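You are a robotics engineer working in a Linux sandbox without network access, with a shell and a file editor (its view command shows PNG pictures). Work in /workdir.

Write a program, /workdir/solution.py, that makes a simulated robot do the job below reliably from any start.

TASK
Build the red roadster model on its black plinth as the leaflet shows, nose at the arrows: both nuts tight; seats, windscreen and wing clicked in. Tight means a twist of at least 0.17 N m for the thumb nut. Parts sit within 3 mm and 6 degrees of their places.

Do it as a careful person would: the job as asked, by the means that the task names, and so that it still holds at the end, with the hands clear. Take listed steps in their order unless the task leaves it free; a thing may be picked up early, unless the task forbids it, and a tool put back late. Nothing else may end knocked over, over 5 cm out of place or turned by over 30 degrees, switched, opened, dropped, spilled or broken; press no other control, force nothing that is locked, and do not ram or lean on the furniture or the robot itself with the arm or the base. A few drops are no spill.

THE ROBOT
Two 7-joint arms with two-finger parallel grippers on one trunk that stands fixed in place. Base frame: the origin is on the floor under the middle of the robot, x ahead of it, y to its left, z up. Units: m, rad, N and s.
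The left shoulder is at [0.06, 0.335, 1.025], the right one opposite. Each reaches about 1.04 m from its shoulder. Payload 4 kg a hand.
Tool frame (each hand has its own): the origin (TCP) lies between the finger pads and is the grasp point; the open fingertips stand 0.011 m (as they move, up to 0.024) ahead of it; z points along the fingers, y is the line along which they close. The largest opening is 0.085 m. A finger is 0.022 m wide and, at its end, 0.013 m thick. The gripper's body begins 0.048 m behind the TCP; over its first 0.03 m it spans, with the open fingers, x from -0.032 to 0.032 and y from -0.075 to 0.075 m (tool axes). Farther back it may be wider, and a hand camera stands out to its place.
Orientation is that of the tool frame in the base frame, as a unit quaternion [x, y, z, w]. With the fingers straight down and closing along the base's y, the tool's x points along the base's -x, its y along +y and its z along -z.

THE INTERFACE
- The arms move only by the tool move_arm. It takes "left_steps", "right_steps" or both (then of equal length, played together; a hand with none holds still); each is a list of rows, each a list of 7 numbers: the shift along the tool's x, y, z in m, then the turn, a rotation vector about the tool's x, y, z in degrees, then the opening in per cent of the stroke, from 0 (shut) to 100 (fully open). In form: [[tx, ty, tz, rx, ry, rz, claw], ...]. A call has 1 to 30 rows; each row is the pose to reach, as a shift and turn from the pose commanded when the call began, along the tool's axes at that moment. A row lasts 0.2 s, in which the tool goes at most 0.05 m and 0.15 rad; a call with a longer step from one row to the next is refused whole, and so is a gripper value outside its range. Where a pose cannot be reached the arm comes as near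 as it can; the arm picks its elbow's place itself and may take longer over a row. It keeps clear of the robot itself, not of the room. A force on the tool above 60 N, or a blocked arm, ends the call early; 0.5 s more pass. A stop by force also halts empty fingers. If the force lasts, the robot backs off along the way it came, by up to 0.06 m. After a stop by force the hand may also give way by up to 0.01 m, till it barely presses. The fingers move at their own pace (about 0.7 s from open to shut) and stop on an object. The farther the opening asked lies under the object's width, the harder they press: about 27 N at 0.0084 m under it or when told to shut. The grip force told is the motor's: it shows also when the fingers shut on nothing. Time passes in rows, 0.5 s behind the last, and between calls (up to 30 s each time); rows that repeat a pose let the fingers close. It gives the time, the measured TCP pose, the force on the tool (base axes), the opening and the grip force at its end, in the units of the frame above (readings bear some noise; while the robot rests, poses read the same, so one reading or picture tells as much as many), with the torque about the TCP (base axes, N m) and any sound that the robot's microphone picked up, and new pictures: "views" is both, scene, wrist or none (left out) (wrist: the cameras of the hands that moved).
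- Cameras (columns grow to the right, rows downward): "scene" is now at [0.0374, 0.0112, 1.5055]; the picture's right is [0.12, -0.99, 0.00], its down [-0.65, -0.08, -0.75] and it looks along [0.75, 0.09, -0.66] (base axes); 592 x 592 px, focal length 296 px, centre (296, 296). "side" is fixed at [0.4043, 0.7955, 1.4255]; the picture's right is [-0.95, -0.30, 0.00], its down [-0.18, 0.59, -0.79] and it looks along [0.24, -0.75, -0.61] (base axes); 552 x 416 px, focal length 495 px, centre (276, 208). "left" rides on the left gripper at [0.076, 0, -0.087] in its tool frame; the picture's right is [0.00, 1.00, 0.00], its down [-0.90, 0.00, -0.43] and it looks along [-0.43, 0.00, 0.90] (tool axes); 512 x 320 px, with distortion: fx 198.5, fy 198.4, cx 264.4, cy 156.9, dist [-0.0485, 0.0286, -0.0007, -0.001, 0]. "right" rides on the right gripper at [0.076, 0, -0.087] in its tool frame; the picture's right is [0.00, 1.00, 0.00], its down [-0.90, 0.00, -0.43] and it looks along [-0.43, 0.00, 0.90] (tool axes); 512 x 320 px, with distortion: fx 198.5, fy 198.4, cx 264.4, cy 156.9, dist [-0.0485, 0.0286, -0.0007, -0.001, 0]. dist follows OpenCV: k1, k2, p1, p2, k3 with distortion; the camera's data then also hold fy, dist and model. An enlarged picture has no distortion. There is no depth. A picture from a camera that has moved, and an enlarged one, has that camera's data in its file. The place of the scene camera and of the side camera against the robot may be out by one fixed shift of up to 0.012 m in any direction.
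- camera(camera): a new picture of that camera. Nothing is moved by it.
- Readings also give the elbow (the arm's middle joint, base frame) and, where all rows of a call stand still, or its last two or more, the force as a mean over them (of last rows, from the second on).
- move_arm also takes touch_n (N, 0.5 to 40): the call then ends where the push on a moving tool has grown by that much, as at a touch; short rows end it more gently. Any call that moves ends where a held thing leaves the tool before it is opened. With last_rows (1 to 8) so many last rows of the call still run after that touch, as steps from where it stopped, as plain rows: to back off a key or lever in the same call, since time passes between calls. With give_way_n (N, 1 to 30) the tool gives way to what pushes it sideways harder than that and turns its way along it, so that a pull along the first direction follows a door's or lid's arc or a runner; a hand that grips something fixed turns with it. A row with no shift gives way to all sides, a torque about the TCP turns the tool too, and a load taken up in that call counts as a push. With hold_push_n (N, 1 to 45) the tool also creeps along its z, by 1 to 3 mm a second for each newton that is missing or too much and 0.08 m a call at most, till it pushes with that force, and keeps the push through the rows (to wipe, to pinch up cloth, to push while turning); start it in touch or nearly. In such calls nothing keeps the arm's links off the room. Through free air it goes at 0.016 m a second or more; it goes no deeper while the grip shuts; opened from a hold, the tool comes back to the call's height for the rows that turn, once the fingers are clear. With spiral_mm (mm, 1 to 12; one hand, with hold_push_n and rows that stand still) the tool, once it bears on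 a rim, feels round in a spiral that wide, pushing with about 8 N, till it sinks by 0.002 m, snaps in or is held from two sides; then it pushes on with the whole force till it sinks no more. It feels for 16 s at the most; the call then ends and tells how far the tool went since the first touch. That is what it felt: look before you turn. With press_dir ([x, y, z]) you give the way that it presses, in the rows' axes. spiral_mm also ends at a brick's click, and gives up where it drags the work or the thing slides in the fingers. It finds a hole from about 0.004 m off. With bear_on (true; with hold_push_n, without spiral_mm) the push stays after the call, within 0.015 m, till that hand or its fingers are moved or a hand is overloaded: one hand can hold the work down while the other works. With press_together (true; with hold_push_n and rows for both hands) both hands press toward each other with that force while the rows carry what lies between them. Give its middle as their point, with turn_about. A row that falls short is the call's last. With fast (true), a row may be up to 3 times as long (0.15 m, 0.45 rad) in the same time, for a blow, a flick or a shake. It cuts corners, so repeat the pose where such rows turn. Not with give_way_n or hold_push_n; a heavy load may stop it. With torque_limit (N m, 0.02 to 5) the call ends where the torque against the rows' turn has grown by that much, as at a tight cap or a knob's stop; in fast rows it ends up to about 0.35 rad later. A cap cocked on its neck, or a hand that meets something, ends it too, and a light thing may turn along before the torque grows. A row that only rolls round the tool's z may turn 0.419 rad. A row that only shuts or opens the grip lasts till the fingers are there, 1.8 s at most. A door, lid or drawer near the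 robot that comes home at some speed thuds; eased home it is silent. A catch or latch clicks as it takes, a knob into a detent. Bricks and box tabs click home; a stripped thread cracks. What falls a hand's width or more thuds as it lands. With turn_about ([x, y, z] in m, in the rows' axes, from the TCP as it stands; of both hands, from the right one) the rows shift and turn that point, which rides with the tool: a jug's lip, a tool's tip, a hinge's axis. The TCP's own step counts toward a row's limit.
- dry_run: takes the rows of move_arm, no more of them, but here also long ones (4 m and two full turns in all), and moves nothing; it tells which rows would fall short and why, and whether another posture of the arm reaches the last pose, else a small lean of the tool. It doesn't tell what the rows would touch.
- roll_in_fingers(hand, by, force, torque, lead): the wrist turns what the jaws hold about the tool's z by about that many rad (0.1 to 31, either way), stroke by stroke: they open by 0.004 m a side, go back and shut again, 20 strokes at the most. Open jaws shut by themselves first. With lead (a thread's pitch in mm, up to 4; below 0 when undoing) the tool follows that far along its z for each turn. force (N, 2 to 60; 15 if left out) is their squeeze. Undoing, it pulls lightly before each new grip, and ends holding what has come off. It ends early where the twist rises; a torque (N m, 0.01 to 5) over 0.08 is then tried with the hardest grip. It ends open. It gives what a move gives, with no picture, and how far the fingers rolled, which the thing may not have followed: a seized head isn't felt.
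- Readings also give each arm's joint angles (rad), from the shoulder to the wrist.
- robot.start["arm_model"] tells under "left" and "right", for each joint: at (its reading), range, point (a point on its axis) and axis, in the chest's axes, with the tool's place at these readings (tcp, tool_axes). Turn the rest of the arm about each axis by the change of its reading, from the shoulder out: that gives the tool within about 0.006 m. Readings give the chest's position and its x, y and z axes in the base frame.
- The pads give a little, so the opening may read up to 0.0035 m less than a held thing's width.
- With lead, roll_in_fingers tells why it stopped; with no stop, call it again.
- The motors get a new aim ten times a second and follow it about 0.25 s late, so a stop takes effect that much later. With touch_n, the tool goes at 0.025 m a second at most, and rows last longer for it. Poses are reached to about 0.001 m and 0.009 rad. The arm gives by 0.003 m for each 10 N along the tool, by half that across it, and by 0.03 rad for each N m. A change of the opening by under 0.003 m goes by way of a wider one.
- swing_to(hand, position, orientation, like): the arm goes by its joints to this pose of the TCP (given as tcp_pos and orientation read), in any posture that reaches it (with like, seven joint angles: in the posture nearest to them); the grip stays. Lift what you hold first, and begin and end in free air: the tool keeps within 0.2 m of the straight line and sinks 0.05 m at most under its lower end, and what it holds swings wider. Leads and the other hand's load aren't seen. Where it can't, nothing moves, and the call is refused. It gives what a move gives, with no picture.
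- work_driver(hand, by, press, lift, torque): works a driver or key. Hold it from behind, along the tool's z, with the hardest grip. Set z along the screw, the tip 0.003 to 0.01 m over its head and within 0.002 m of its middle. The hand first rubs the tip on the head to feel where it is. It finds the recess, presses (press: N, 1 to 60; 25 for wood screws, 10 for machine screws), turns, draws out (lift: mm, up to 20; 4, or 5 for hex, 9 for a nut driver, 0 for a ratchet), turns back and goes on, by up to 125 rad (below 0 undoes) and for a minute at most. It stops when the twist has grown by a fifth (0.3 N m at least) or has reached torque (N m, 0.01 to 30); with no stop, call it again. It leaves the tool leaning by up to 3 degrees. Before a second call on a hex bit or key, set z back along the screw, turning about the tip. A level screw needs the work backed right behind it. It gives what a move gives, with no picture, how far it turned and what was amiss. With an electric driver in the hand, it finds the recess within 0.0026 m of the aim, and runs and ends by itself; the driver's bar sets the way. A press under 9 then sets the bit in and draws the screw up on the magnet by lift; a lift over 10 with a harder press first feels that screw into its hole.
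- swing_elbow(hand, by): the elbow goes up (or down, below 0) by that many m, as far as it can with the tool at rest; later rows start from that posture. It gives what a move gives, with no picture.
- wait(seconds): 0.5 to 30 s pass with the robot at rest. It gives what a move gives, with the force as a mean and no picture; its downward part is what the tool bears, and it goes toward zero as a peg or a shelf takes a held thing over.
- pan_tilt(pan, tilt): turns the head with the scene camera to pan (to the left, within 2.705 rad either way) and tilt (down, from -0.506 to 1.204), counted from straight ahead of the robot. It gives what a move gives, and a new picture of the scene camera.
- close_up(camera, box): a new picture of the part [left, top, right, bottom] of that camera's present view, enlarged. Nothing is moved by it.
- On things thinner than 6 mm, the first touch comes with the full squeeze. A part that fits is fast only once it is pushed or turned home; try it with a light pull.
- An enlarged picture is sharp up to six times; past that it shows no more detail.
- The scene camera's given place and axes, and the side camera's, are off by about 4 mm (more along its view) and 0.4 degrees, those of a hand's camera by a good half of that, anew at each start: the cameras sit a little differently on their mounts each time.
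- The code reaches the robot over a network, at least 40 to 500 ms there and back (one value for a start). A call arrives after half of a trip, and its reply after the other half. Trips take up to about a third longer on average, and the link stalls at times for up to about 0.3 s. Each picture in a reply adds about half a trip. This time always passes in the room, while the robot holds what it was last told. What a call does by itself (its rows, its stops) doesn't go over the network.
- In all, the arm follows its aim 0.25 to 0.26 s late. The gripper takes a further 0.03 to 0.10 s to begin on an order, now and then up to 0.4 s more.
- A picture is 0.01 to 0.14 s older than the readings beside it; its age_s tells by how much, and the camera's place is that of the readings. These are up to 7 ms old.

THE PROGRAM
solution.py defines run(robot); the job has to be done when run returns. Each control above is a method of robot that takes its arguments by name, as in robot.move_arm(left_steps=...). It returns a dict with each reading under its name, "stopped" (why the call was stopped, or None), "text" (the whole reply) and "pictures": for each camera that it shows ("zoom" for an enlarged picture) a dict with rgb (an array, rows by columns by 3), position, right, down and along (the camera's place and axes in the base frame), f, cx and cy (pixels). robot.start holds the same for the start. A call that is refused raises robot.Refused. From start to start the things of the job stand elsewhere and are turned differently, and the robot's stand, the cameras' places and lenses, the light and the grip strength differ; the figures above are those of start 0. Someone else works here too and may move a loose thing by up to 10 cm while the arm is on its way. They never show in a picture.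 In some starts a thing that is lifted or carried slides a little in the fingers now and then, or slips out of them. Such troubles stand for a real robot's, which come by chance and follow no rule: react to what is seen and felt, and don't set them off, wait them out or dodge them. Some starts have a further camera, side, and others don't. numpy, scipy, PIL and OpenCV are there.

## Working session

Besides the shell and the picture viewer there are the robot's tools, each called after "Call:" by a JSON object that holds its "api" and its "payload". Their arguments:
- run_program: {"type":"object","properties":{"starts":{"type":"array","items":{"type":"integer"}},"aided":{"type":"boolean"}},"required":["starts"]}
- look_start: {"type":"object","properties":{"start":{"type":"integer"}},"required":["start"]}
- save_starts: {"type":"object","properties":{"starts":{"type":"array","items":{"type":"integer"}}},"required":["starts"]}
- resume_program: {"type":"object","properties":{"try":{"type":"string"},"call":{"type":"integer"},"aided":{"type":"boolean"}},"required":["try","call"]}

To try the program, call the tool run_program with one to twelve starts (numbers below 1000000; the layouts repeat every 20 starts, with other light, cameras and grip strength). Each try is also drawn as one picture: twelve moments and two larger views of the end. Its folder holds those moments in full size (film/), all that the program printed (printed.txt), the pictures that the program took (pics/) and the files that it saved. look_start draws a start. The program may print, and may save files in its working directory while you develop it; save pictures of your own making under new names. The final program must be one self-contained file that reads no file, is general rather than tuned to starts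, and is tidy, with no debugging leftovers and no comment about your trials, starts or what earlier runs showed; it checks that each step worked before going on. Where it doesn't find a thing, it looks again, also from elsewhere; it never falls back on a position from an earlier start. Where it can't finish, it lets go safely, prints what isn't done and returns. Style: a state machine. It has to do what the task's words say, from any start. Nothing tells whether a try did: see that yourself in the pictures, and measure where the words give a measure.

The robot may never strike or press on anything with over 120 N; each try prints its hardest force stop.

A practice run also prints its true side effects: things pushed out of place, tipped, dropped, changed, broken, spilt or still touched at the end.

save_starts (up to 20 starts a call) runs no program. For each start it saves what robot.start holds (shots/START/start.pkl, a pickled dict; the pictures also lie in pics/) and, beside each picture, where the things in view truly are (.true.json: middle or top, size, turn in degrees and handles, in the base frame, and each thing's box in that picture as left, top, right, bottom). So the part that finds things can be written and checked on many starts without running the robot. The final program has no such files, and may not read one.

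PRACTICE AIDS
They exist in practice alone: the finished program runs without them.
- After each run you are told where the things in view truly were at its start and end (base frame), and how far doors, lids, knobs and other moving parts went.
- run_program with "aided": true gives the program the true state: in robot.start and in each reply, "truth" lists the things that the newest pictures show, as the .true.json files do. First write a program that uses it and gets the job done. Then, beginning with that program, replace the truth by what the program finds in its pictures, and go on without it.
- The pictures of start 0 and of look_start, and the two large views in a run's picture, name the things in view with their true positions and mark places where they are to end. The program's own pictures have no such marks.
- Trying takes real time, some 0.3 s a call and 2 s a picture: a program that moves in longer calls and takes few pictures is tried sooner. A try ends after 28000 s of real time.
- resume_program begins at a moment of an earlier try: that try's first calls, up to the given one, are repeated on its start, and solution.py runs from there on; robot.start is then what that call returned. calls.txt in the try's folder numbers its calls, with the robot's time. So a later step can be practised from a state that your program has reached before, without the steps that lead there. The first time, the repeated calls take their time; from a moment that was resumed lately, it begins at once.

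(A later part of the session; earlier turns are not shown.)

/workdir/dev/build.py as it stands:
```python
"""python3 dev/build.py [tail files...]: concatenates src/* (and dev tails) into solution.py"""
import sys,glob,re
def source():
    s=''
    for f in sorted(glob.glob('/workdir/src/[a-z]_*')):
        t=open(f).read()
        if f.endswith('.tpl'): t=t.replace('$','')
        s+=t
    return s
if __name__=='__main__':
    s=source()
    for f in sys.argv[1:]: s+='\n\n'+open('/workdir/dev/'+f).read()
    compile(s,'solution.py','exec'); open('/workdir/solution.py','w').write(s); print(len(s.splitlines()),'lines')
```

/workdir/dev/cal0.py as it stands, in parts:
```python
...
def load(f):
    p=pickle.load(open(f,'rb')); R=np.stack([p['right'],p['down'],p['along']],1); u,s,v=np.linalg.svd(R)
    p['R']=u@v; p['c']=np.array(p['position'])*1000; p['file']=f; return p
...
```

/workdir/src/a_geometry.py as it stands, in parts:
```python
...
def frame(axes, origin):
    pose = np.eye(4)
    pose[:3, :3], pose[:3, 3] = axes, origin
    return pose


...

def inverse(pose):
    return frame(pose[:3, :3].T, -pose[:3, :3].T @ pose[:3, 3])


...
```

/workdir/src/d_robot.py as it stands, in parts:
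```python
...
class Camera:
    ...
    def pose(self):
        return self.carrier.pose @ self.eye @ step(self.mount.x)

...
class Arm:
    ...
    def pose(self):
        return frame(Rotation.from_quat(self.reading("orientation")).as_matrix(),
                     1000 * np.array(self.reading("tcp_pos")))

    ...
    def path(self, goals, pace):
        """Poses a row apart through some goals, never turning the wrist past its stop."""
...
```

```bash
cd /workdir && cat src/d_robot.py src/e_kit.py
```

```text
# ---------------------------------------------------------------------------------------------
# The robot
# ---------------------------------------------------------------------------------------------

FULLY_OPEN = 85.0
WRIST_TO_TCP, UPPER_ARM, FOREARM = 309.5, 421.0, 314.0
LONGEST_REACH, WIDEST_TWIST, SHARPEST_BEND = 727.0, 140.0, 108.0
HANGING = turn(x=180)


class Link:
    """The robot's controls, with the latest readings."""

    def __init__(self, robot):
        self.robot, self.readings = robot, dict(robot.start)

    def call(self, control, **arguments):
        reply = getattr(self.robot, control)(**arguments)
        self.readings.update(reply)
        return reply


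class Camera:
    """A camera that rides on something; `mount` is how far its given pose is off."""

    def __init__(self, link, name, carrier, doubt):
        picture = link.readings["pictures"][name]
        self.link, self.name, self.carrier = link, name, carrier
        self.eye, self.mount = inverse(carrier.pose) @ camera_pose(picture), Slack(*np.repeat(doubt, 3))
        self.f, self.centre = picture["f"], np.array([picture["cx"], picture["cy"]])
        self.bulge = picture.get("dist", (0, 0))[:2]
        self.size = np.array(picture["rgb"].shape[1::-1])

    @property
    def pose(self):
        return self.carrier.pose @ self.eye @ step(self.mount.x)

    def look(self, points, detail):
        """A view of some points with at least `detail` pixels to the mm, if the lens allows."""
        local = carry(inverse(self.pose), points)
        depth = np.maximum(local[:, 2:], 30.0)
        rays = local[:, :2] / depth
        off = np.minimum((rays ** 2).sum(1, keepdims=True), 2.0)
        uv = rays * (1 + self.bulge[0] * off + self.bulge[1] * off ** 2) * self.f + self.centre
        low, high = uv.min(0).clip(0, self.size - 20), uv.max(0).clip(20, self.size)
        extent = np.maximum(high - low, 1) / self.size
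        counts = np.ceil(extent * np.clip(detail * np.median(depth) / self.f, 1, 5.5) - 0.02)
        counts = np.maximum(counts, 1).astype(int)
        span = self.size * np.clip(np.max(extent / (0.94 * counts + 0.06)), 1 / 6, 1)
        tiles = []
        for place in itertools.product(*map(range, counts)):
            middle = (low + high) / 2 + 0.94 * span * (place - (counts - 1) / 2)
            corner = (middle - span / 2).clip(0, self.size - span)
            window = [int(round(edge)) for edge in (*corner, *(corner + span))]
            reply = self.link.call("close_up", camera=self.name, box=window)
            tiles.append(reply["pictures"]["zoom"])
        return View(stitch(tiles), self.mount)


class Head:
    """The head with the scene camera."""

    def __init__(self, link):
        self.link, self.pose = link, camera_pose(link.readings["pictures"]["scene"])
        self.camera = Camera(link, "scene", self, (6.0, 0.4))

    def turn_to(self, pan, tilt):
        reply = self.link.call("pan_tilt", pan=float(np.radians(pan)), tilt=float(np.radians(tilt)))
        self.pose = camera_pose(reply["pictures"]["scene"])


def bend(a, b):
    """The shortest turn from one direction to another, as a rotation vector."""
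    axis = np.cross(a, b)
    return unit(axis) * np.degrees(np.arctan2(np.linalg.norm(axis), np.dot(a, b)))


def attitude(pose):
    """A tool's lean from hanging straight down, as a rotation vector, and the heading of its x."""
    lean = bend(-UP, pose[:3, 2])
    return lean, heading(turn(*-lean)[:3, :3] @ pose[:3, 0])


def tool_pose(position, lean, yaw):
    return shift(*position) @ turn(*lean) @ turn(z=yaw) @ HANGING


def wrapped(angle):
    return (angle + 180) % 360 - 180


class Arm:
    """An arm with its gripper and camera.

    Rows count from the pose last commanded, which the tool meets only to within the steps of
    its motors. So that pose is kept in `order`, and drawn towards the readings as they come.
    """

    def __init__(self, link, name):
        self.link, self.name, self.side = link, name, 1 if name == "left" else -1
        model, chest = link.readings["arm_model"][name], link.readings["chest position"]
        self.shoulder = 1000 * (np.array(chest) + model["point"][1])
        self.wrist_way = -np.sign(np.dot(model["axis"][6], model["tool_axes"][2]))
        self.camera = Camera(link, name, self, (2.5, 0.3))
        self.order, self.trust, self.aim = self.pose, 1.0, FULLY_OPEN

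    def reading(self, what):
        return self.link.readings[f"{self.name}_{what}"]

    @property
    def pose(self):
        return frame(Rotation.from_quat(self.reading("orientation")).as_matrix(),
                     1000 * np.array(self.reading("tcp_pos")))

    @property
    def opening(self):
        return 1000 * self.reading("opening")

    @property
    def force(self):
        return np.array(self.reading("contact_force"))

    def hand(self):
        """The hand as it stands now, as shapes with their poses."""
        return [(fingers_shape(round(self.opening)), self.pose), (palm_shape(), self.pose)]

    def span(self, pose):
        """The line from the shoulder to the wrist."""
        return carry(pose, (0, 0, -WRIST_TO_TCP)) - self.shoulder

    def twist(self, pose):
        """How far the wrist is turned from having its camera face away from the shoulder."""
        return wrapped(attitude(pose)[1] - heading(self.span(pose)))

    def reaches(self, pose):
        span = self.span(pose)
        length = np.linalg.norm(span)
        if not 300 < length < LONGEST_REACH or abs(self.twist(pose)) > WIDEST_TWIST:
            return False
        along = (length ** 2 + FOREARM ** 2 - UPPER_ARM ** 2) / (2 * length)
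        upward = unit(UP - span * span[2] / length ** 2)
        forearm = unit(span / length * along - upward * np.sqrt(FOREARM ** 2 - along ** 2))
        return forearm @ pose[:3, 2] > np.cos(np.radians(SHARPEST_BEND))

    def strain(self, pose):
        """How awkward a pose is for the arm; about 1 near each of its limits."""
        return (self.twist(pose) / WIDEST_TWIST) ** 4 + np.exp(
            (np.linalg.norm(self.span(pose)) - LONGEST_REACH) / 20)

    def within_reach(self, pose):
        """The pose itself, or one drawn level towards the shoulder if it lies too far."""
        span = self.span(pose)
        excess = np.linalg.norm(span[:2]) - np.sqrt((LONGEST_REACH + 3) ** 2 - span[2] ** 2)
        return shift(*(-max(excess, 0) * unit(span[:2]))) @ pose

    def vantage(self, point, bearing, tilt, distance, yaw, aside=0.0):
        """The pose in which the camera sees a point from some bearing and tilt off the vertical.

        `aside` sets the point off the middle of the picture, so that the hand need lean less.
        """
        sight = -(turn(z=bearing) @ turn(y=tilt))[:3, 2]
        hanging = turn(z=yaw) @ HANGING
        lean = bend(hanging[:3, :3] @ (-0.25, aside, 1), sight)
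        return tool_pose(point - distance * sight, lean, yaw) @ shift(*-self.camera.eye[:3, 3])

    def path(self, goals, pace):
        """Poses a row apart through some goals, never turning the wrist past its stop."""
        here, poses = self.order, []
        joint = self.wrist_way * np.degrees(self.reading("joint angles")[6])
        twist = joint + wrapped(self.twist(here) - joint)
        for goal in goals:
            (lean, yaw), (to_lean, to_yaw) = attitude(here), attitude(goal)
            swing = wrapped(to_yaw - yaw)
            sweep = wrapped(heading(self.span(goal)) - heading(self.span(here)))
            if abs(swing) > 30:
                unwound = self.twist(goal) - twist + sweep
                swing = unwound + wrapped(swing - unwound)
            way = goal[:3, 3] - here[:3, 3]
            angle = np.linalg.norm(to_lean - lean) + abs(swing)
            rows = max(np.linalg.norm(way) / pace, angle / min(pace, 8))
            paces = np.ones(int(np.ceil(rows)) + 1 if rows > 1 else 1)
            paces[[0, -1]] = 0.5
            poses += [tool_pose(here[:3, 3] + share * way, lean + share * (to_lean - lean),
                                yaw + share * swing) for share in np.cumsum(paces) / paces.sum()]
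            here, twist = goal, twist + swing - sweep
        return [self.within_reach(pose) for pose in poses]

    def play(self, poses, **options):
        """Runs through poses, one to a row, and returns the reply that ends it."""
        for first in range(0, len(poses), 30):
            chunk, start = poses[first:first + 30], self.order
            steps = [as_step(inverse(start) @ pose) for pose in chunk]
            rows = [[*map(float, six[:3] / 1000), *map(float, six[3:]), 100 * self.aim / FULLY_OPEN]
                    for six in steps]
            reply = self.link.call("move_arm", **{f"{self.name}_steps": rows}, **options)
            self.order = chunk[-1]
            if reply["stopped"] or "hold_push_n" in options:
                self.recount()
                return reply
        self.follow(sum(apart(start, self.order)))
        return reply

    def follow(self, moved):
        """Draws the order towards the reading, the more so the less it can be trusted."""
        miss = as_step(inverse(self.order) @ self.pose)
        if np.linalg.norm(self.force) > 2.5:
            return
        if np.linalg.norm(miss) > 3:
            self.recount()
        elif moved > 2:
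            self.trust = 1 + 1 / (1 / self.trust + (moved / 300) ** 2 + 0.02)
            self.order = self.order @ step(miss / self.trust)

    def recount(self):
        """Takes the order anew from the readings, where the robot has changed it by itself."""
        force, along = self.force, self.pose[:3, 2]
        given = 0.15 * (force + (force @ along) * along) * (np.linalg.norm(force) > 2)
        self.order, self.trust = shift(*-given) @ self.pose, 1.0

    def move(self, *goals, pace=40.0, rest=1, **options):
        poses = self.path(goals, pace)
        return self.play(poses + poses[-1:] * rest, **options)

    def set_fingers(self, opening):
        self.aim = float(np.clip(opening, 0, FULLY_OPEN))
        return self.play([self.order])


@dataclass
class Grip:
    """Where the fingers' ends meet on a part, the way they close and come, and its width there."""
    at: tuple
    closing: tuple
    width: float
    approach: tuple = (0, 0, -1)
    cants: tuple = (0,)


@dataclass(eq=False)
class Kind:
    """rest: its pose over the spot where it is laid out; turns: how many headings look alike."""
    name: str
    shape: Shape
    grips: list = field(default_factory=list)
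    rest: np.ndarray = field(default_factory=shift)
    turns: int = 1
    stand: Shape = None


@dataclass(eq=False)
class Part:
    """seat: its pose on its host; entry: the steps from there by which it comes down.

    A part rides with its base, which is the arm that holds it, or its host once it is fitted.
    """
    name: str
    kind: Kind
    host: "Part" = None
    seat: np.ndarray = None
    depth: float = 0.0
    fastening: str = None
    berth: tuple = ()
    base: object = None
    offset: np.ndarray = None

    @property
    def shape(self):
        return self.kind.shape

    @property
    def pose(self):
        return self.offset if self.base is None else self.base.pose @ self.offset

    @property
    def fitted(self):
        return self.host is None or self.base is self.host

    @property
    def target(self):
        return self.host.pose @ self.seat

    def put(self, pose, base=None):
        self.base, self.offset = base, pose if base is None else inverse(base.pose) @ pose


def roadster():
    """The plinth, and the parts in the order of the leaflet."""
    along, across = (1, 0, 0), (0, 1, 0)
    plinth = Part("plinth", Kind("plinth", plinth_shape(), rest=shift(z=11.6)))
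    pan = Part("floor pan", Kind("floor pan", pan_shape(), [Grip((49, 0, 7), across, 44)]),
               plinth, shift(0.35, 0, 6.1), 65)
    wheels = Kind("wheel set", wheels_shape(), [Grip((0, 54.4, 5), across, 15)], shift(z=21.9), 2)
    dashboard = Part("dashboard", Kind("dashboard", dashboard_shape(), [Grip((0, -3, 28), along, 14)]),
                     pan, shift(26.6, 0, 4), 8.4)
    console = Kind("centre console", console_shape(), [Grip((-3, 0, 8), across, 12)])
    seat = Kind("seat", seat_shape(), [Grip((-10, 0, 25), across, 28.8)])
    bonnet = Kind("bonnet", bonnet_shape(), [Grip((-10, 0, 4), across, 56)])
    deck = Part("rear deck", Kind("rear deck", deck_shape(), [Grip((8, 0, 5), across, 56)]),
                pan, shift(-94, 0, 24.95), 40.2)
    nut = Kind("thumb nut", nut_shape(), [Grip((0, 0, 2), across, 24.5)], turns=12)
    flanks = [Part(name, Kind(name, flank_shape(side),
                              [Grip((x, side * 51.5, 17), across, 11.8, cants=(0, 4, 7, 9, 11, 13, 15, 18))
                               for x in (-4, 0, -8)]),
                   pan, shift(0.85, side * 1.0, 4), 9.3, berth=(1.2, side * 2.5, 48))
              for side, name in ((1, "left flank"), (-1, "right flank"))]
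    windscreen = Kind("windscreen", windscreen_shape(),
                      [Grip((2.5 - 0.75 * z, 0, z), (0.8, 0, 0.6), 2, (0.6, 0, -0.8)) for z in (13, 16, 19)],
                      shift(z=10.2) @ turn(y=-2.5), stand=windscreen_stand_shape())
    wing = Kind("wing", wing_shape(), [Grip((0, 0, z), along, 21.7) for z in (-11, -8)],
                shift(z=29.9), 2, wing_stand_shape())
    hoop = Kind("roll hoop", hoop_shape(), [Grip((0, y, z), along, 4.8) for y, z in ((23.5, -14), (17, -5.5))],
                shift(z=36.4), 2, hoop_stand_shape())
    return plinth, [
        pan,
        Part("front wheel set", wheels, pan, shift(91.4, 0, 15.95), 12),
        Part("rear wheel set", wheels, pan, shift(-88.1, 0, 15.95), 12),
        dashboard,
        Part("centre console", console, pan, shift(-7.65, 0, 4), 7),
        Part("left seat", seat, pan, shift(-20, 24, 4), 6, "click"),
        Part("right seat", seat, pan, shift(-20, -24, 4), 6, "click"),
        Part("bonnet", bonnet, pan, shift(92.5, 0, 24.95), 40.2),
        deck,
        Part("front nut", nut, plinth, shift(66.9, 0, 60.8), 10.4, "screw"),
        Part("rear nut", nut, plinth, shift(-66.9, 0, 60.8), 10.4, "screw"),
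        *flanks,
        Part("windscreen", windscreen, dashboard, shift(0, 0, 42.9), 10, "click"),
        Part("wing", wing, deck, shift(-33.3, 0, 44), 12, "click"),
        Part("roll hoop", hoop, deck, shift(46.5, 0, 48), 12),
    ]
```

```bash
cd /workdir && cat src/f_work.py
```

```text
# ---------------------------------------------------------------------------------------------
# The workplace
# ---------------------------------------------------------------------------------------------

STAND_OFF = 55.0


@dataclass
class Grasp:
    """hold: the part's pose in the tool frame; pick: the tool's pose as the fingers close."""
    arm: Arm
    lying: np.ndarray
    hold: np.ndarray
    pick: np.ndarray
    width: float
    opening: float
    cost: float


class Workplace:
    """What is known of the things on the board, and the moves and looks among them."""

    def __init__(self, robot):
        self.link = Link(robot)
        self.arms, self.head = [Arm(self.link, name) for name in ("left", "right")], Head(self.link)
        self.plinth, self.parts = roadster()
        self.stands = {}

    @property
    def board(self):
        """The height of the board."""
        return (self.plinth.pose @ inverse(self.plinth.kind.rest))[2, 3]

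    def other(self, arm):
        return self.arms[arm is self.arms[0]]

    def things(self, *but):
        """The shapes and poses of all known things, but for some parts."""
        known = [(part.shape, part.pose) for part in (self.plinth, *self.parts)
                 if part.offset is not None and part not in but]
        return known + [(kind.stand, pose) for kind, pose in self.stands.items()]

    def room(self, tool, opening, things):
        """How far a hand at some pose is from the board and from some things."""
        least = np.inf
        for shape, margin in ((fingers_shape(round(opening)), 0), (palm_shape(), 4)):
            gaps = [clearance(shape, tool, *thing) for thing in things]
            gaps.append(carry(tool, shape.hull)[:, 2].min() - self.board)
            least = min(least, min(gaps) - margin)
        return least

    def way_free(self, tool, opening, things):
        """Whether a hand can come to a pose along its fingers."""
        return all(self.room(tool @ shift(z=-back), opening, things) > 0.3 + back / 15
                   for back in (0, 4, 8, 14, 22, 32))

    def grasps(self, part, goal):
        """The ways to hold a part that an arm reaches both where it lies and at a goal."""
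        kind = part.kind
        likenesses = [turn(z=360 * k / kind.turns) for k in range(kind.turns)]
        rolls = (0,) if part.fastening == "screw" else (0, 5, -5, 10, -10, 15, -15, 20, -20, 26, -26)
        for (rank, grip), flip, roll in itertools.product(enumerate(kind.grips), (0, 180), rolls):
            closing, approach = np.array(grip.closing, float), np.array(grip.approach, float)
            square = frame(np.c_[np.cross(closing, approach), closing, approach], grip.at)
            back = fingertip(grip.width) + 11 * np.tan(np.radians(abs(roll)))
            tool, pivot = square @ turn(z=flip) @ turn(y=roll) @ shift(z=-back), square @ shift(z=-12)
            for arm, end in itertools.product(self.arms, likenesses):
                if not arm.reaches(goal @ end @ tool):
                    continue
                for start, cant in itertools.product(likenesses, {*grip.cants, *(-c for c in grip.cants)}):
                    pick = part.pose @ start @ pivot @ turn(x=cant) @ inverse(pivot) @ tool
                    if arm.reaches(pick):
                        cost = (0.2 * rank + abs(roll) / 25 + abs(cant) / 5
                                + arm.strain(pick) + 2 * arm.strain(goal @ end @ tool)
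                                + abs(pick[1, 3] - arm.shoulder[1]) / 1000)
                        yield Grasp(arm, part.pose @ start @ inverse(end), inverse(end @ tool), pick,
                                    grip.width, min(grip.width + 10 + 0.45 * abs(cant), FULLY_OPEN), cost)

    def choose_grasp(self, part, goal):
        """The easiest grasp that leaves the hand room, both where the part lies and at a goal."""
        things = self.things(part)
        for grasp in sorted(self.grasps(part, goal), key=lambda grasp: grasp.cost):
            if (self.way_free(goal @ inverse(grasp.hold), grasp.width + 6, things)
                    and self.way_free(grasp.pick, grasp.opening, things)):
                return grasp
        return None

    def travel(self, arm, goal):
        """Goes up, across above everything, and down to a goal."""
        load = [part for part in self.parts if part.base is arm]
        points = np.vstack([fingers_shape(round(arm.opening)).hull, palm_shape().hull,
                            *(carry(part.offset, part.shape.hull) for part in load)])
        ceiling = max(carry(pose, shape.hull)[:, 2].max() for shape, pose in self.things(*load)) + 12
        level = ceiling - min((points @ pose[2, :3]).min() for pose in arm.path([goal], 40))
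        above = [shift(z=max(level - pose[2, 3], 0)) @ pose for pose in (arm.order, goal)]
        return arm.move(*above, goal, pace=25 if load else 40, rest=2)

    def park(self, arm):
        """Takes an arm to the side, out of the way of the other and of the head's view."""
        goal = tool_pose(arm.shoulder + (400, arm.side * 130, 0), (0, 0, 0), -arm.side * 80)
        if apart(arm.pose, goal)[0] > 20:
            arm.move(shift(z=max(950 - arm.pose[2, 3], 0)) @ arm.order, goal)

    def look(self, camera, part, margin, detail=2.6, also=()):
        """A view of where a part is expected, and also of some other poses of it."""
        corners = [carry(pose, part.shape.around(margin)) for pose in (part.pose, *also)]
        view = camera.look(np.vstack(corners), detail)
        view.screens = self.things()
        for arm in self.arms:
            view.screens += arm.hand()[:1 if arm.camera is camera else 2]
        return view

    def calibrate_hands(self):
        """Looks at the plinth from several sides with each hand, to learn how its camera sits."""
        plinth, views = self.plinth, []
        for arm in self.arms:
            self.park(self.other(arm))
            ends = sorted(carry(plinth.pose, [(80, 0, 0), (-80, 0, 0)]),
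                          key=lambda end: np.linalg.norm(end - arm.shoulder))
            for end, twist, tilt in ((0, -100, 32), (1, -30, -15), (0, 40, 8), (1, 110, 32)):
                yaw = heading(ends[end] - arm.shoulder) + arm.side * twist
                poses = (arm.vantage(ends[end], yaw, less, 255, yaw) for less in range(tilt, -60, -4))
                pose = next(filter(arm.reaches, poses), None)
                if pose is None:
                    continue
                self.travel(arm, pose)
                views.append(self.look(arm.camera, plinth, 12 if views else 30, 1.7))
                if len(views) == 1:
                    body = fit_around(plinth.shape, views, plinth.pose, (5, 5, 5, 0, 0, 2), plinth.pose,
                                      (26, 26, 16, 0, 0, 2))
                else:
                    slack = Slack(10, 10, 10, 0, 0, 2)
                    body = Body(plinth.shape, plinth.pose, (slack, plinth.pose))
                    for reach in (7, 2):
                        align([body], views, [slack, *(arm.camera.mount for arm in self.arms)], reach)
                plinth.put(body.pose)
        return body

    def second_vantage(self, arm, part, eye, things):
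        """The best pose from which an arm's camera adds a second view of a part to that of an eye."""
        point, other, choices = carry(part.pose, part.shape.centre), self.other(arm), []
        screens = self.things() + other.hand()
        for swing, tilt in itertools.product(range(-60, 61, 15), (62, 48)):
            bearing = arm.side * 90 + swing
            poses = [arm.vantage(point, bearing, tilt, 310, bearing + way * 90 + skew, -way * 0.65)
                     for way in (1, -1) for skew in (0, -way * 30)]
            poses = [pose for pose in poses if arm.reaches(pose)]
            if poses:
                pose = min(poses, key=arm.strain)
                place = (pose @ arm.camera.eye)[:3, 3]
                seen = part.shape.edges_seen(part.pose, place, screens).weight.sum()
                spread = np.linalg.norm(np.cross(unit(place - point), unit(eye - point)))
                choices.append((np.log(spread ** 2 * seen + 1) - 0.5 * arm.strain(pose)
                                - 0.2 * (swing / 60) ** 2, pose))
        for _, pose in sorted(choices, key=lambda choice: -choice[0]):
            hand = np.vstack([carry(pose, fingers_shape(85).hull), carry(pose, palm_shape().skin)])
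            if (hand[:, 2].min() > self.board + 75 and self.room(pose, FULLY_OPEN, things) > 5
                    and min(shape.gap(carry(inverse(at), hand)).min() for shape, at in other.hand()) > 70):
                return pose
        return None

    def measure_lying(self, part, views, leeway):
        """Fits a part that lies within some mm of where it is expected."""
        pivot = shift(*carry(part.pose, part.shape.centre))
        swing = 0 if part.kind.turns > 2 else min(np.degrees(2 * leeway / part.shape.size.max()), 20)
        tilt = 1.5 if part.kind.stand else 0.4
        return fit_around(part.shape, views, part.pose, (3, 3, 0.4, tilt, tilt, swing), pivot,
                          (leeway, leeway, 0, 0, 0, swing))

    def measure_held(self, part, views):
        """Fits a part that may have slid or turned a little in the fingers."""
        arm = part.base
        pivot = arm.pose @ shift(z=fingertip(arm.opening) - 8)
        return fit_around(part.shape, views, part.pose, (3, 0.5, 3, 0.8, 4, 0.8), pivot, (8, 0, 8, 0, 9, 0))

    def measure_car(self, part, views, body):
        """Fits the car and, against it, a part that is on its way there."""
        bodies, slacks = {}, []
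        for each in (self.plinth, *self.parts):
            if each is self.plinth:
                slack, start, joints = Slack(1, 1, 0.3, 0.03, 0.03, 0.3), each.pose, []
            elif each.fitted and each is not part:
                slack = Slack(0.3, 0.3, 0.3, 0.15, 0.15, 0.3)
                start, joints = bodies[each.host].start @ each.seat, bodies[each.host].joints
            else:
                continue
            bodies[each] = Body(each.shape, start, (slack, start), *joints)
            slacks.append(slack)
        for view in views:
            slacks.append(Slack(0.35, 0.35, 0.35, 0, 0, 0))
            view.joints.append((slacks[-1], shift()))
        align([body, *bodies.values()], views, [*slacks, *(slack for slack, _ in body.joints)], 2.0)
        for each, fit in bodies.items():
            each.put(fit.pose, each.host)
        return bodies
```

```bash
cd /workdir && cat dev/log.py dev/asm1.py dev/sl.py
```

```text
# ---- development only: logging
import pickle, time, sys, os
np.set_printoptions(precision=2, suppress=True, linewidth=200)
DEV = dict(n=0, calls=0, tag='', t0=time.time())
def overlay(view, items, name):
    im = np.ascontiguousarray(np.clip(view.rgb, 0, 255).astype(np.uint8))
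    for k, (shape, pose) in enumerate(items):
        e = view.edges(shape, pose)
        if not len(e.index): continue
        for p, r in zip(view.project(carry(pose, e.points)), e.rim):
            cv2.circle(im, tuple(int(round(a * 16)) for a in p), 8, ((0, 255, 0) if r else (0, 200, 255)) if k == 0 else (255, 0, 255), -1, cv2.LINE_AA, 4)
    cv2.imwrite(name + '.jpg', im[..., ::-1])
def shape_name(s):
    for k, v in DEV.get('shapes', {}).items():
        if v is s: return k
    return 'palm' if s is palm_shape() else float(2 * np.abs(s.solids[0].points[:, 1]).min())
def dump_view(view, name, **extra):
    pickle.dump(dict(png=cv2.imencode('.png', np.clip(view.rgb, 0, 255).astype(np.uint8))[1], given=view.start, mount=step(view.joints[0][0].x),
                     f=view.f, centre=view.centre, screens=[(shape_name(s), p) for s, p in view.screens], **extra), open(name + '.pkl', 'wb'))
_call = Link.call
def _logged(self, control, **k):
    r = _call(self, control, **k); DEV['calls'] += 1
    if control not in ('close_up', 'camera'):
        side = k.get('hand') or ('left' if 'left_steps' in k else 'right')
        odd = [l for l in r['text'].splitlines() if not l.startswith(('left_', 'right_', 'chest', 'head', 'time_s', 'left joints', 'right joints'))]
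        odd = [l.replace("the force on the tool changed by as much as was asked; the commanded pose now lies on the row's line, as far along as the tool got", 'TOUCH') for l in odd]
        opts = {a: np.round(b, 2).tolist() if not isinstance(b, str) else b for a, b in k.items() if not a.endswith('_steps') and a != 'hand'}
        extra = {a: b for a, b in r.items() if not a.startswith(('left_', 'right_', 'chest', 'head', 'time_s', 'text', 'stopped', 'pictures'))}
        if r['stopped'] or odd or opts or DEV.get('all'):
            print('    #%d %.0fs %s %s %s' % (DEV['calls'], r.get('time_s', 0), control, side[0], opts), 1000 * np.array(r[side + '_tcp_pos']), 'F', r[side + '_contact_force'],
                  'M', r[side + '_moment'], 'open', r[side + '_opening'], r[side + '_finger_force'], odd, extra or '')
    return r
Link.call = _logged
def note(views, body, prior, pivot, others=(), **extra):
    DEV['n'] += 1; name = 'f%03d_%s' % (DEV['n'], DEV['tag'].replace(' ', '_'))
    for k, v in enumerate(views):
        overlay(v, [(body.shape, body.pose), *others], name + '_%d' % k)
        if not getattr(v, 'dumped', None): dump_view(v, name + '_%d' % k, pose=body.pose, prior=prior, pivot=pivot, shape=shape_name(body.shape), **extra); v.dumped = name
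    print('  %s #%d score %.2f n %d moved' % (name, DEV['calls'], body.score, body.count), as_step(inverse(pivot) @ body.pose @ inverse(prior) @ pivot), [v.rgb.shape[:2] for v in views])
_around = fit_around
def fit_around(shape, views, pose, spread, pivot, leeway):
    f = _around(shape, views, pose, spread, pivot, leeway); note(views, f, pose, pivot, spread=spread, leeway=leeway); return f
_car = Workplace.measure_car
def _measure_car(self, part, views, body):
    before, prior = self.plinth.pose, body.pose; bodies = _car(self, part, views, body)
    note(views, body, prior, prior, [(b.shape, b.pose) for b in bodies.values()])
    print('    car moved', as_step(inverse(before) @ self.plinth.pose), 'views', [v.joints[-1][0].x[:3] for v in views], 'host %.2f/%d' % (bodies[part.host].score, bodies[part.host].count),
          'part vs target', as_step(inverse(part.target) @ body.pose))
    return bodies
Workplace.measure_car = _measure_car
def register(w):
    DEV['shapes'] = {p.kind.name: p.shape for p in (w.plinth, *w.parts)}
    DEV['shapes'].update({p.kind.name + ' stand': p.kind.stand for p in w.parts if p.kind.stand})
def at(x, y, z): return shift(x, y, z) @ turn(z=90)
KNOWN = {'floor pan': (743.4, 39.7), 'front wheel set': (606.5, 393.3), 'rear wheel set': (766.5, 393.3), 'dashboard': (732.9, -172.65),
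         'centre console': (629, -210.7), 'left seat': (559, -185.4), 'right seat': (559, -253.4), 'bonnet': (563.5, 292.66),
         'rear deck': (656.65, 288.8), 'front nut': (618, -320.8), 'rear nut': (556, -320.8), 'left flank': (882.55, 208.5),
         'right flank': (792.1, -127.5), 'windscreen': (732.9, -238.7), 'wing': (733, -315.65), 'roll hoop': (746.3, 289.5)}
def known_layout(w):
    w.plinth.put(at(597.47, 39.34, 759.55))
    for p in w.parts:
        spot = at(*KNOWN[p.name], 748); p.put(spot @ p.kind.rest)
        if p.kind.stand: w.stands[p.kind] = spot
def checkpoint(w, start, name):
    everything = {id(x): x.name for x in (*w.arms, w.plinth, *w.parts)}
    pickle.dump(dict(start=start, calls=DEV['calls'], parts={p.name: (everything.get(id(p.base)), p.offset) for p in (w.plinth, *w.parts)}, head=(w.head.pose, w.head.camera.mount.x),
                     arms=[(a.order, a.trust, a.aim, a.camera.mount.x) for a in w.arms], stands={k.name: p for k, p in w.stands.items()}), open('cp_%s.pkl' % name.replace(' ', '_'), 'wb'))
def slim(start):
    s = dict(start); s['pictures'] = {k: {**p, 'rgb': np.zeros(p['rgb'].shape[:2] + (0,), np.uint8)} for k, p in start['pictures'].items()}; return s
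def restore(robot, path, make):
    d = pickle.load(open(path, 'rb'))
    class Fake: start = d['start']
    job = make(Fake); w = job.work; w.link.robot = robot; w.link.readings.update(robot.start); DEV['calls'] = d['calls']
    everything = {x.name: x for x in (*w.arms, w.plinth, *w.parts)}
    for p in (w.plinth, *w.parts): p.base, p.offset = everything.get(d['parts'][p.name][0]), d['parts'][p.name][1]
    for a, (a.order, a.trust, a.aim, a.camera.mount.x) in zip(w.arms, d['arms']): pass
    w.head.pose, w.head.camera.mount.x = d['head']
    w.stands = {p.kind: d['stands'][p.kind.name] for p in w.parts if p.kind.name in d['stands']}
    return job, d['start']
class Job:
    def __init__(self, robot): self.work = Workplace(robot)

def gap(part): return as_step(inverse(part.target) @ part.pose)

def do_part(w, p):
    DEV['tag'] = p.name; print('==', p.name, '#%d' % DEV['calls'], '%.0fs real' % (time.time() - DEV['t0']))
    g = w.choose_grasp(p, p.target); arm = g.arm; other = w.other(arm); w.park(other); p.put(g.lying)
    entry = inverse(p.pose) @ g.pick
    print('   grasp', arm.name, 'cost %.2f' % g.cost, 'lean', attitude(g.pick)[0], attitude(p.target @ inverse(g.hold)), 'tip', carry(inverse(g.hold), (0, 0, fingertip(g.width))))
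    arm.aim = 85; views = []
    if p.kind.stand:
        point = carry(p.pose, p.shape.centre)
        poses = [arm.vantage(point, yaw, 35, 230, yaw) for yaw in attitude(g.pick)[1] + np.array([65, -65, 115, -115])]
        w.travel(arm, min(filter(arm.reaches, poses), key=arm.strain)); views.append(w.look(arm.camera, p, 10))
    w.travel(arm, g.pick @ shift(z=-STAND_OFF)); views.append(w.look(arm.camera, p, 10))
    b = w.measure_lying(p, views, 6)
    if b.score < 0.5: print('LOST'); return False
    p.put(b.pose); pick = p.pose @ entry
    arm.aim = g.opening; arm.move(pick @ shift(z=-30), rest=2)
    arm.move(pick, pace=5, touch_n=6); print('   miss', as_step(inverse(pick) @ arm.pose))
    arm.set_fingers(0); print('   width', g.width, arm.opening, 'F', arm.force)
    p.put(arm.pose @ g.hold, arm)
    arm.move(shift(*25 * p.pose[:3, 2]) @ arm.order, pace=4, touch_n=20)
    hover = p.berth or (0, 0, p.depth)
    w.travel(arm, p.target @ shift(*hover) @ shift(z=12) @ inverse(p.offset))
    print('   carried', arm.opening, 'F', arm.force)
    v = w.second_vantage(other, p, arm.camera.pose[:3, 3], w.things()); other.aim = 85
    print('   witness', v[:3, 3], attitude(v), heading((v @ other.camera.eye)[:3, 3] - p.pose[:3, 3])); w.travel(other, v); print('   witness miss', as_step(inverse(v) @ other.pose))
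    def measure():
        views = [w.look(a.camera, p, 20, 2.6 if p.shape.size.max() < 200 else 2.0, [p.target]) for a in (arm, other)]
        b = w.measure_held(p, views); w.measure_car(p, views, b); p.put(b.pose, arm)
    measure()
    at = lambda x, y, z: p.target @ shift(x, y, z) @ inverse(p.offset)
    DEV['all'] = True
    if p.berth: arm.move(at(*p.berth), at(*p.berth[:2], p.depth + 3), pace=4, touch_n=5)
    arm.move(at(0, 0, p.depth + 2.5), pace=4); print('   before', gap(p))
    over = 12 if p.name in ('wing', 'roll hoop') else 2.5
    for attempt in range(8):
        before = gap(p)[2]
        arm.move(at(0, 0, -over), pace=1.0 if p.depth < 20 else 1.5, touch_n=5); print('   gap', gap(p))
        if gap(p)[2] < 0.7 - over + 2.5 or before - gap(p)[2] < 0.5: break
    down = lambda: [float(x) for x in -arm.pose[2, :3]]
    if gap(p)[2] > p.depth - 1.5 and p.fastening != 'screw':
        measure(); arm.play([arm.order] * 2, hold_push_n=12, spiral_mm=3, press_dir=down()); print('   gap', gap(p))
    if p.fastening == 'screw':
        measure()
        for k in range(6):
            r = w.link.call('roll_in_fingers', hand=arm.name, by=6.3 if k < 2 else 25, force=15, torque=0.21, lead=1.0); arm.recount(); print('   gap', gap(p))
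            if k < 2: 
                views = [w.look(a.camera, p, 20, 2.6, [p.target]) for a in (arm, other)]
                fit_around(p.shape, views, p.target @ shift(z=gap(p)[2]), (1, 1, 3, 1, 1, 0), p.target, (1, 1, 6, 0, 0, 0))
            if r['stopped'] or 'tight' in r['text'] or 'rose' in r['text']: break
        arm.aim = arm.opening
    else:
        for force in ((8, 16, 28) if p.fastening else (8,)):
            r = arm.play([arm.order] * 8, hold_push_n=force, press_dir=down()); print('   gap', gap(p))
            if 'click' in r['text']: break
        arm.move(shift(*0.15 * arm.force) @ arm.pose if False else arm.pose); print('   gap', gap(p))
    p.put(p.pose if p.name in ('wing', 'roll hoop') else p.target, p.host)
    arm.set_fingers(g.width + 6); DEV['all'] = False
    arm.move(arm.order @ shift(z=-30), pace=5, touch_n=8); arm.aim = 85 if w.room(arm.order @ shift(z=-25), 85, w.things()) > 2 else arm.aim; arm.move(arm.order @ shift(z=-25), rest=2)
    views = [w.look(a.camera, p, 20, 2.6 if p.shape.size.max() < 200 else 2.0) for a in (arm, other)]
    b = fit_around(p.shape, views, p.pose, (2, 2, 3, 2, 2, 2), p.pose @ shift(*p.shape.centre), (2, 2, 8, 0, 0, 0)); w.measure_car(p, views, b); p.put(b.pose, p.host)
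    return abs(gap(p)[2]) < 3 or p.name in ('wing', 'roll hoop') or p.fastening == 'screw'

RESUME = None
def run(robot):
    if RESUME:
        job, start = restore(robot, RESUME, Job); w = job.work; register(w)
    else:
        start = slim(robot.start); w = Job(robot).work; register(w); known_layout(w)
        for a in w.arms: w.park(a)
        w.plinth.put(shift(9, -12, 6) @ w.plinth.pose)
        f = w.calibrate_hands(); print('calibrated', f.score, as_step(f.pose), [a.camera.mount.x for a in w.arms])
    for p in w.parts:
        if p.fitted: continue
        checkpoint(w, start, p.name)
        if not do_part(w, p): print('FAILED', p.name); break
    for a in w.arms: w.park(a)
    print('done %.0fs real' % (time.time() - DEV['t0']))
_run = run
def run(robot):
    import contextlib, traceback
    with open('log.txt', 'w', buffering=1) as f, contextlib.redirect_stdout(f):
        try: _run(robot)
        except Exception: traceback.print_exc(file=f)
    print(''.join(open('log.txt').readlines()[-3:])[-400:])
import sys,re
t=open(sys.argv[1]).read()
if len(sys.argv)>2:
    a=t.index('== '+sys.argv[2]); t=t[a:]
    if len(sys.argv)>3 and '== '+sys.argv[3] in t: t=t[:t.index('== '+sys.argv[3])]
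t=re.sub(r'''"(left|right) joints allow a turn about the tool's z of": \[[^\]]*\](, )?''','',t)
for a,b in (('array',''),('stopped in row ',''),('move_arm ',''),(' [] {}',''),(' {}',''),("'touch_n'",'T'),("'hold_push_n'",'H'),(' (left hand)',''),(' (right hand)',''),('    ',' ')): t=t.replace(a,b)
t=re.sub(r", 'press_dir': \[[^\]]*\]",'',t); t=re.sub(r' \[\(\d+, \d+\)(, \(\d+, \d+\))*\]','',t); t=re.sub(r' +',' ',t)
print('\n'.join(l[:420] for l in t.splitlines() if not l.startswith((' witness',' miss',' carried'))))
```

```bash
cd /workdir && python3 - <<'E'
import pickle,glob,numpy as np,os
for f in sorted(glob.glob('runs/008_start2/cp_*.pkl'),key=lambda f:pickle.load(open(f,'rb'))['calls']):
    d=pickle.load(open(f,'rb')); R=d['parts']['plinth'][1][:3,:3]
    print(os.path.basename(f),d['calls'],'%.1e'%np.abs(R@R.T-np.eye(3)).max())
for f in sorted(glob.glob('runs/008_start3/cp_*.pkl'),key=lambda f:pickle.load(open(f,'rb'))['calls']):
    d=pickle.load(open(f,'rb')); R=d['parts']['plinth'][1][:3,:3]
    print(os.path.basename(f),d['calls'],'%.1e'%np.abs(R@R.T-np.eye(3)).max())
E
python3 dev/sl.py runs/008_start0/log.txt "front wheel" | head -70; ls runs/008_start0 | head -50
```

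```text
cp_floor_pan.pkl 40 2.4e-13
cp_front_wheel_set.pkl 78 2.2e-12
cp_rear_wheel_set.pkl 105 2.0e-11
cp_dashboard.pkl 131 1.8e-10
cp_centre_console.pkl 158 1.6e-09
cp_left_seat.pkl 178 1.4e-08
cp_right_seat.pkl 201 1.3e-07
cp_bonnet.pkl 223 1.2e-06
cp_rear_deck.pkl 254 1.0e-05
cp_front_nut.pkl 284 9.4e-05
cp_rear_nut.pkl 313 2.5e-03
cp_left_flank.pkl 342 7.1e-02
cp_floor_pan.pkl 38 2.0e-13
cp_front_wheel_set.pkl 74 1.8e-12
cp_rear_wheel_set.pkl 101 1.6e-11
cp_dashboard.pkl 127 1.5e-10
cp_centre_console.pkl 154 1.3e-09
cp_left_seat.pkl 178 3.6e-08
cp_right_seat.pkl 201 3.2e-07
cp_bonnet.pkl 223 2.9e-06
cp_rear_deck.pkl 254 2.6e-05
cp_front_nut.pkl 284 2.4e-04
cp_rear_nut.pkl 313 6.3e-03
cp_left_flank.pkl 342 1.6e-01
== front wheel set #76 146s real
 grasp left cost 0.30 lean [ 0. -0. 0.] (([ 0.13, 0.21, -0. ]), -89.8905724828472) tip [ 0. 54.4 5. ]
 f007_front_wheel_set #79 score 0.92 n 419 moved [-0.06 0.24 -0.31 -0.01 0.04 -0.12]
 #81 133s l {T: 6} [660.5 393. 799.5] F [-0.2, 0.2, -0.7] M [-0.01, -0.01, 0.01] open 0.0252 0.0
 width 15 14.7 F [ 0.3 0. -0.5]
 #83 136s l {T: 20} [660.8 392.9 824.8] F [0.2, -0.4, -1.1] M [0.01, -0.02, -0.03] open 0.0147 26.7
 #84 138s l [655.7 380.4 894.2] F [0.2, 0.4, -1.2] M [0.02, -0.01, -0.02] open 0.0001 19.4 ['7: the held thing left the tool; the commanded pose is now the measured one']
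 f008_front_wheel_set #98 score 0.06 n 694 moved [ -3.52 -0.08 -10.9 -0.57 9.31 0.07]
 f009_front_wheel_set #98 score 0.08 n 697 moved [-0.79 -0.95 0.82 -0.28 0.71 0.49]
 car moved [0.26 0.19 0.02 0. 0. 0. ] views [([ 0.36, -0.07, -0.02]), ([ 0.13, -0.06, -0.05])] host 0.68/628 part vs target [257.06 -5.22 94.72 -14.89 1.97 171.58]
 #99 156s l [609.9 279.8 860.9] F [-0.7, -0.5, 0.7] M [0.03, 0.01, -0.03] open 0.0001 19.5
 #100 159s l [595.9 246.4 847.9] F [22.7, 22.7, -2.6] M [-2.81, 2.94, 0.81] open 0.0001 19.6 ['left hand out of reach, approached as far as the arm can: row 16 (row 16: the arm would meet the other arm; short by 0.006 m and 0.07 rad)'] {'left hand out of reach, approached as far as the arm can': 'row 16 (row 16: the arm would meet the other arm; short by 0.006 m and 0.07 rad)', }
 #101 160s l [595.8 245.9 847. ] F [22.2, 23.4, -3.0] M [-2.89, 2.93, 0.85] open 0.0001 19.2 ['left hand out of reach, approached as far as the arm can: row 2 (row 2: the arm would meet the other arm; short by 0.007 m and 0.07 rad)'] {'left hand out of reach, approached as far as the arm can': 'row 2 (row 2: the arm would meet the other arm; short by 0.007 m and 0.07 rad)', }
 before [167.03 -17.53 47.41 -3.19 5.82 69.9 ]
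 #102 162s l {T: 5} [595.8 245.9 847.1] F [23.6, 24.3, -1.9] M [-2.89, 2.9, 0.81] open 0.0001 19.9 ['left hand out of reach, approached as far as the arm can: row 3 (row 3: the arm would meet the other arm; short by 0.003 m and 0.0 rad)'] {'left hand out of reach, approached as far as the arm can': 'row 3 (row 3: the arm would meet the other arm; short by 0.003 m and 0.0 rad)', }
 gap [167.03 -17.53 47.51 -3.19 5.82 69.9 ]
 f010_front_wheel_set #110 score 0.16 n 326 moved [-6.21 -0.32 -7.7 -0.48 8.1 -0.16]
 f011_front_wheel_set #110 score 0.14 n 314 moved [ 0.93 0.03 -0.98 -0.24 0.92 0.81]
 car moved [ 0.15 -0.01 0.07 0. 0. -0. ] views [([-0.35, -0.2 , -0.07]), ([ 0.3 , 0.06, -0. ])] host 0.75/1164 part vs target [169.51 -11.53 53.38 -8.35 14.03 70.65]
 #111 178s l {H: 12, 'spiral_mm': 3} [596.1 246. 847.2] F [22.5, 23.6, -2.1] M [-2.96, 2.84, 0.82] open 0.0001 19.7 ["left hand out of reach, approached as far as the arm can: row 1, 2 (row 1: the arm would meet the robot's body; short by 0.0 m and 0.0 rad)"] {'left hand out of reach, approached as far as the arm can': "row 1, 2 (row 1: the arm would meet the robot's body; short by 0.0 m and 0.0 rad)", }
 gap [169.61 -11.85 53.48 -8.44 14.12 70.64]
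 #112 179s l {H: 8} [596.1 245.9 847.2] F [22.5, 23.7, -2.8] M [-2.91, 2.83, 0.82] open 0.0001 19.8 ["left hand out of reach, approached as far as the arm can: row 1 (row 1: the arm would meet the robot's body; short by 0.0 m and 0.0 rad)"] {'left hand out of reach, approached as far as the arm can': "row 1 (row 1: the arm would meet the robot's body; short by 0.0 m and 0.0 rad)", }
 gap [169.51 -11.85 53.48 -8.44 14.12 70.64]
 #113 180s l [599.2 248.1 847.4] F [22.3, 21.8, -1.7] M [-2.85, 2.82, 0.8] open 0.0001 19.5
 gap [171.69 -15.1 53.8 -8.59 14.13 70.5 ]
 #114 181s l [599.2 248.6 847.6] F [21.8, 22.5, -0.8] M [-2.84, 2.77, 0.83] open 0.0209 0.1
 #115 182s l {T: 8} [598.4 252.1 856.7] F [0.0, 2.8, 1.3] M [-0.36, 0.16, 0.05] open 0.0209 0.0 ["5: the force on the tool changed by as much as was asked (hand on the other arm); the commanded pose now lies on the row's line, as far along as the tool got"]
 f012_front_wheel_set #120 score 0.09 n 637 moved [-3.01 -0.6 -5.73 -0.43 0.02 0.54]
 f013_front_wheel_set #120 score 0.09 n 605 moved [-1.1 1.39 -1.91 0.87 0.12 -0.15]
 car moved [ 0.08 -0.05 0.11 0.01 -0. 0.02] views [([-0.33, -0.05, 0.01]), ([ 0.41, 0.11, -0.11])] host 0.76/1159 part vs target [-4.21 0.83 -7.69 0.36 0.12 0.36]
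FAILED front wheel set
done 236s real
calls.txt
cp_floor_pan.pkl
cp_front_wheel_set.pkl
f001__0.jpg
f001__0.pkl
f002_floor_pan_0.jpg
f002_floor_pan_0.pkl
f003_floor_pan_0.jpg
f003_floor_pan_0.pkl
f003_floor_pan_1.jpg
f003_floor_pan_1.pkl
f004_floor_pan_0.jpg
f004_floor_pan_1.jpg
f005_floor_pan_0.jpg
f005_floor_pan_0.pkl
f005_floor_pan_1.jpg
f005_floor_pan_1.pkl
f006_floor_pan_0.jpg
f006_floor_pan_1.jpg
f007_front_wheel_set_0.jpg
f007_front_wheel_set_0.pkl
f008_front_wheel_set_0.jpg
f008_front_wheel_set_0.pkl
f008_front_wheel_set_1.jpg
f008_front_wheel_set_1.pkl
f009_front_wheel_set_0.jpg
f009_front_wheel_set_1.jpg
f010_front_wheel_set_0.jpg
f010_front_wheel_set_0.pkl
f010_front_wheel_set_1.jpg
f010_front_wheel_set_1.pkl
f011_front_wheel_set_0.jpg
f011_front_wheel_set_1.jpg
f012_front_wheel_set_0.jpg
f012_front_wheel_set_0.pkl
f012_front_wheel_set_1.jpg
f012_front_wheel_set_1.pkl
f013_front_wheel_set_0.jpg
f013_front_wheel_set_1.jpg
film
film.png
log.txt
pics
printed.txt
solution.py
```

```bash
cd /workdir && python3 - <<'E'
import re
s=open('src/a_geometry.py').read()
s=s.replace('''def inverse(pose):
    return frame(pose[:3, :3].T, -pose[:3, :3].T @ pose[:3, 3])
''','''def inverse(pose):
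    return np.linalg.inv(pose)
''')
open('src/a_geometry.py','w').write(s)
import pickle,sys,numpy as np
sys.path.insert(0,'dev'); import build
ns={}; exec(build.source(),ns)
plinth,parts=ns['roadster']()
for st in (2,3):
    d=pickle.load(open(f'runs/008_start{st}/cp_left_flank.pkl','rb')); e=pickle.load(open(f'runs/008_start{st}/cp_left_seat.pkl','rb'))
    d['parts']['plinth']=e['parts']['plinth']
    for p in parts:
        if d['parts'][p.name][0]: d['parts'][p.name]=(d['parts'][p.name][0],p.seat)
    pickle.dump(d,open(f'runs/008_start{st}/cp_fixed.pkl','wb'))
E
sed -i "s#^RESUME = .*#RESUME = '/workdir/runs/008_start2/cp_fixed.pkl'#" dev/asm1.py && python3 dev/build.py log.py asm1.py; grep -n "^ *34[0-4]" runs/008_start2/calls.txt | cut -c1-150; for s in 1 3; do python3 dev/sl.py runs/008_start$s/log.txt | grep -E "^==|f0.*moved|left the" | cut -c1-110 | awk '/^==/{print;n=0;next}{n++; if(n==2||/left the/)print}'; done
```

```text
1458 lines
340:340 998.9 s move_arm
341:341 999.0 s close_up
342:342 999.2 s close_up
343:343 1006.5 s move_arm
344:344 1011.2 s move_arm
== floor pan #38 66s real
 f003_floor_pan #58 score 0.59 n 1676 moved [-0.15 -0.74 0.22 0.39 0.08 0.15]
== front wheel set #74 146s real
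 f008_front_wheel_set #90 score 0.77 n 751 moved [-1.02 -1. -1.27 -0.18 -1.32 -0.37]
== rear wheel set #101 216s real
 f013_rear_wheel_set #116 score 0.72 n 774 moved [-0.25 -0.66 2.72 -0.45 -2.17 -0.39]
== dashboard #127 277s real
 f018_dashboard #142 score 0.83 n 394 moved [ 0.24 0.16 1.22 0.6 0.02 -0.19]
== centre console #154 359s real
 f023_centre_console #165 score 0.69 n 185 moved [-0.66 1.14 1.79 -0.42 -0.05 -0.47]
== left seat #174 423s real
 f028_left_seat #186 score 0.84 n 441 moved [ 1.11 0.78 2.4 -0.36 -2.97 -0.14]
== right seat #197 510s real
 f033_right_seat #208 score 0.83 n 416 moved [ 0.27 0.93 -0.45 0.14 0.13 -0.4 ]
== bonnet #219 594s real
== floor pan #38 66s real
 f003_floor_pan #58 score 0.62 n 1749 moved [-1.83 0.4 -0.05 0.31 -0.03 0.49]
== front wheel set #74 140s real
 f008_front_wheel_set #90 score 0.78 n 757 moved [ 0.31 0.54 1.24 -0.22 -2.78 -0.48]
== rear wheel set #101 210s real
 f013_rear_wheel_set #116 score 0.79 n 747 moved [ 0.96 0.23 -1.29 -0.37 -0.89 -0.34]
== dashboard #127 278s real
 f018_dashboard #142 score 0.86 n 408 moved [-1.68 -0.51 1.5 -0.75 -0.18 -0.06]
== centre console #154 352s real
 f023_centre_console #165 score 0.76 n 174 moved [-0.82 -0.53 1.41 -0.21 0.06 0.43]
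== left seat #178 440s real
 f030_left_seat #190 score 0.83 n 400 moved [ 1.02 -0.06 0.43 0.25 -0.2 -0.24]
== right seat #201 527s real
 f035_right_seat #212 score 0.83 n 418 moved [-0.95 -0.02 0.27 0.71 0.13 0.45]
== bonnet #223 614s real
 f040_bonnet #242 score 0.72 n 659 moved [-0.76 -0.08 -0.08 0.14 0.54 0.13]
== rear deck #254 706s real
 f045_rear_deck #272 score 0.77 n 668 moved [-0.81 0.01 1.2 0.23 -0.06 -0.11]
== front nut #284 800s real
 f050_front_nut #295 score 0.77 n 261 moved [-0.34 -0.44 0.41 -0.61 0.11 0.01]
== rear nut #313 1294s real
 f059_rear_nut #324 score 0.77 n 235 moved [ 0.38 -0.37 0.57 -0.75 0.08 -0.02]
== left flank #342 1787s real
```

Call:
{"api": "resume_program", "payload": {"try": "008_start2", "call": 342}}

```text
start 2: the program ran to its end; ended at 1025 s after 93 calls; force stops 0; side effects: none; picture: runs/009_start2/film.png
truly, at the start (base frame, m): model floor pan middle [0.743, 0.04, 0.764], turned -90.0 degrees; model wheel set middle [0.606, 0.394, 0.77], turned -90.0 degrees; model wheel set middle [0.766, 0.394, 0.77], turned -90.0 degrees; model centre console middle [0.629, -0.21, 0.761], turned -90.0 degrees; model dashboard middle [0.733, -0.176, 0.769], turned -90.0 degrees; model bonnet middle [0.563, 0.29, 0.763], turned -90.0 degrees; model rear deck middle [0.656, 0.29, 0.763], turned -90.0 degrees; left model flank middle [0.836, 0.208, 0.773], turned -90.0 degrees; right model flank middle [0.838, -0.128, 0.773], turned -90.0 degrees; model roll hoop middle [0.746, 0.29, 0.768], turned -90.0 degrees; model seat middle [0.559, -0.185, 0.774], turned -90.0 degrees; model seat middle [0.559, -0.253, 0.774], turned -90.0 degrees; thumb nut middle [0.556, -0.32, 0.753], turned -90.0 degrees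; thumb nut middle [0.618, -0.32, 0.753], turned -90.0 degrees; model windscreen middle [0.733, -0.246, 0.766], turned -90.0 degrees; model rear wing middle [0.733, -0.315, 0.765], turned -90.0 degrees
truly, at the end (base frame, m): model floor pan middle [0.598, 0.04, 0.782], turned -90.0 degrees; model wheel set middle [0.598, 0.132, 0.782], turned 90.0 degrees; model wheel set middle [0.599, -0.048, 0.782], turned -90.0 degrees; model centre console middle [0.598, 0.033, 0.783], turned -91.0 degrees; model dashboard middle [0.599, 0.064, 0.791], turned -90.0 degrees; model bonnet middle [0.598, 0.13, 0.806], turned -90.0 degrees; model rear deck middle [0.598, -0.053, 0.806], turned -90.0 degrees; left model flank middle [0.551, 0.04, 0.795], turned -90.0 degrees; right model flank middle [0.645, 0.04, 0.795], turned -90.0 degrees; model roll hoop middle [0.746, 0.29, 0.768], turned -90.0 degrees; model seat middle [0.575, 0.021, 0.797], turned -90.0 degrees; model seat middle [0.623, 0.021, 0.797], turned -89.0 degrees; thumb nut middle [0.556, -0.32, 0.753], turned -90.0 degrees; thumb nut middle [0.598, 0.108, 0.827], turned 169.0 degrees; model windscreen middle [0.733, -0.256, 0.758], turned 90.0 degrees; model rear wing middle [0.734, -0.316, 0.766], turned -90.0 degrees
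    car moved [ 0.29 -0.13  0.06  0.    0.    0.03] views [array([-0.2 ,  0.61, -0.24]), array([ 0.21, -0.6 ,  0.15])] host 0.78/243 part vs target [-0.1  -0.4   8.94 -1.09 -0.74  0.89]
FAILED windscreen
done 1652s real
```

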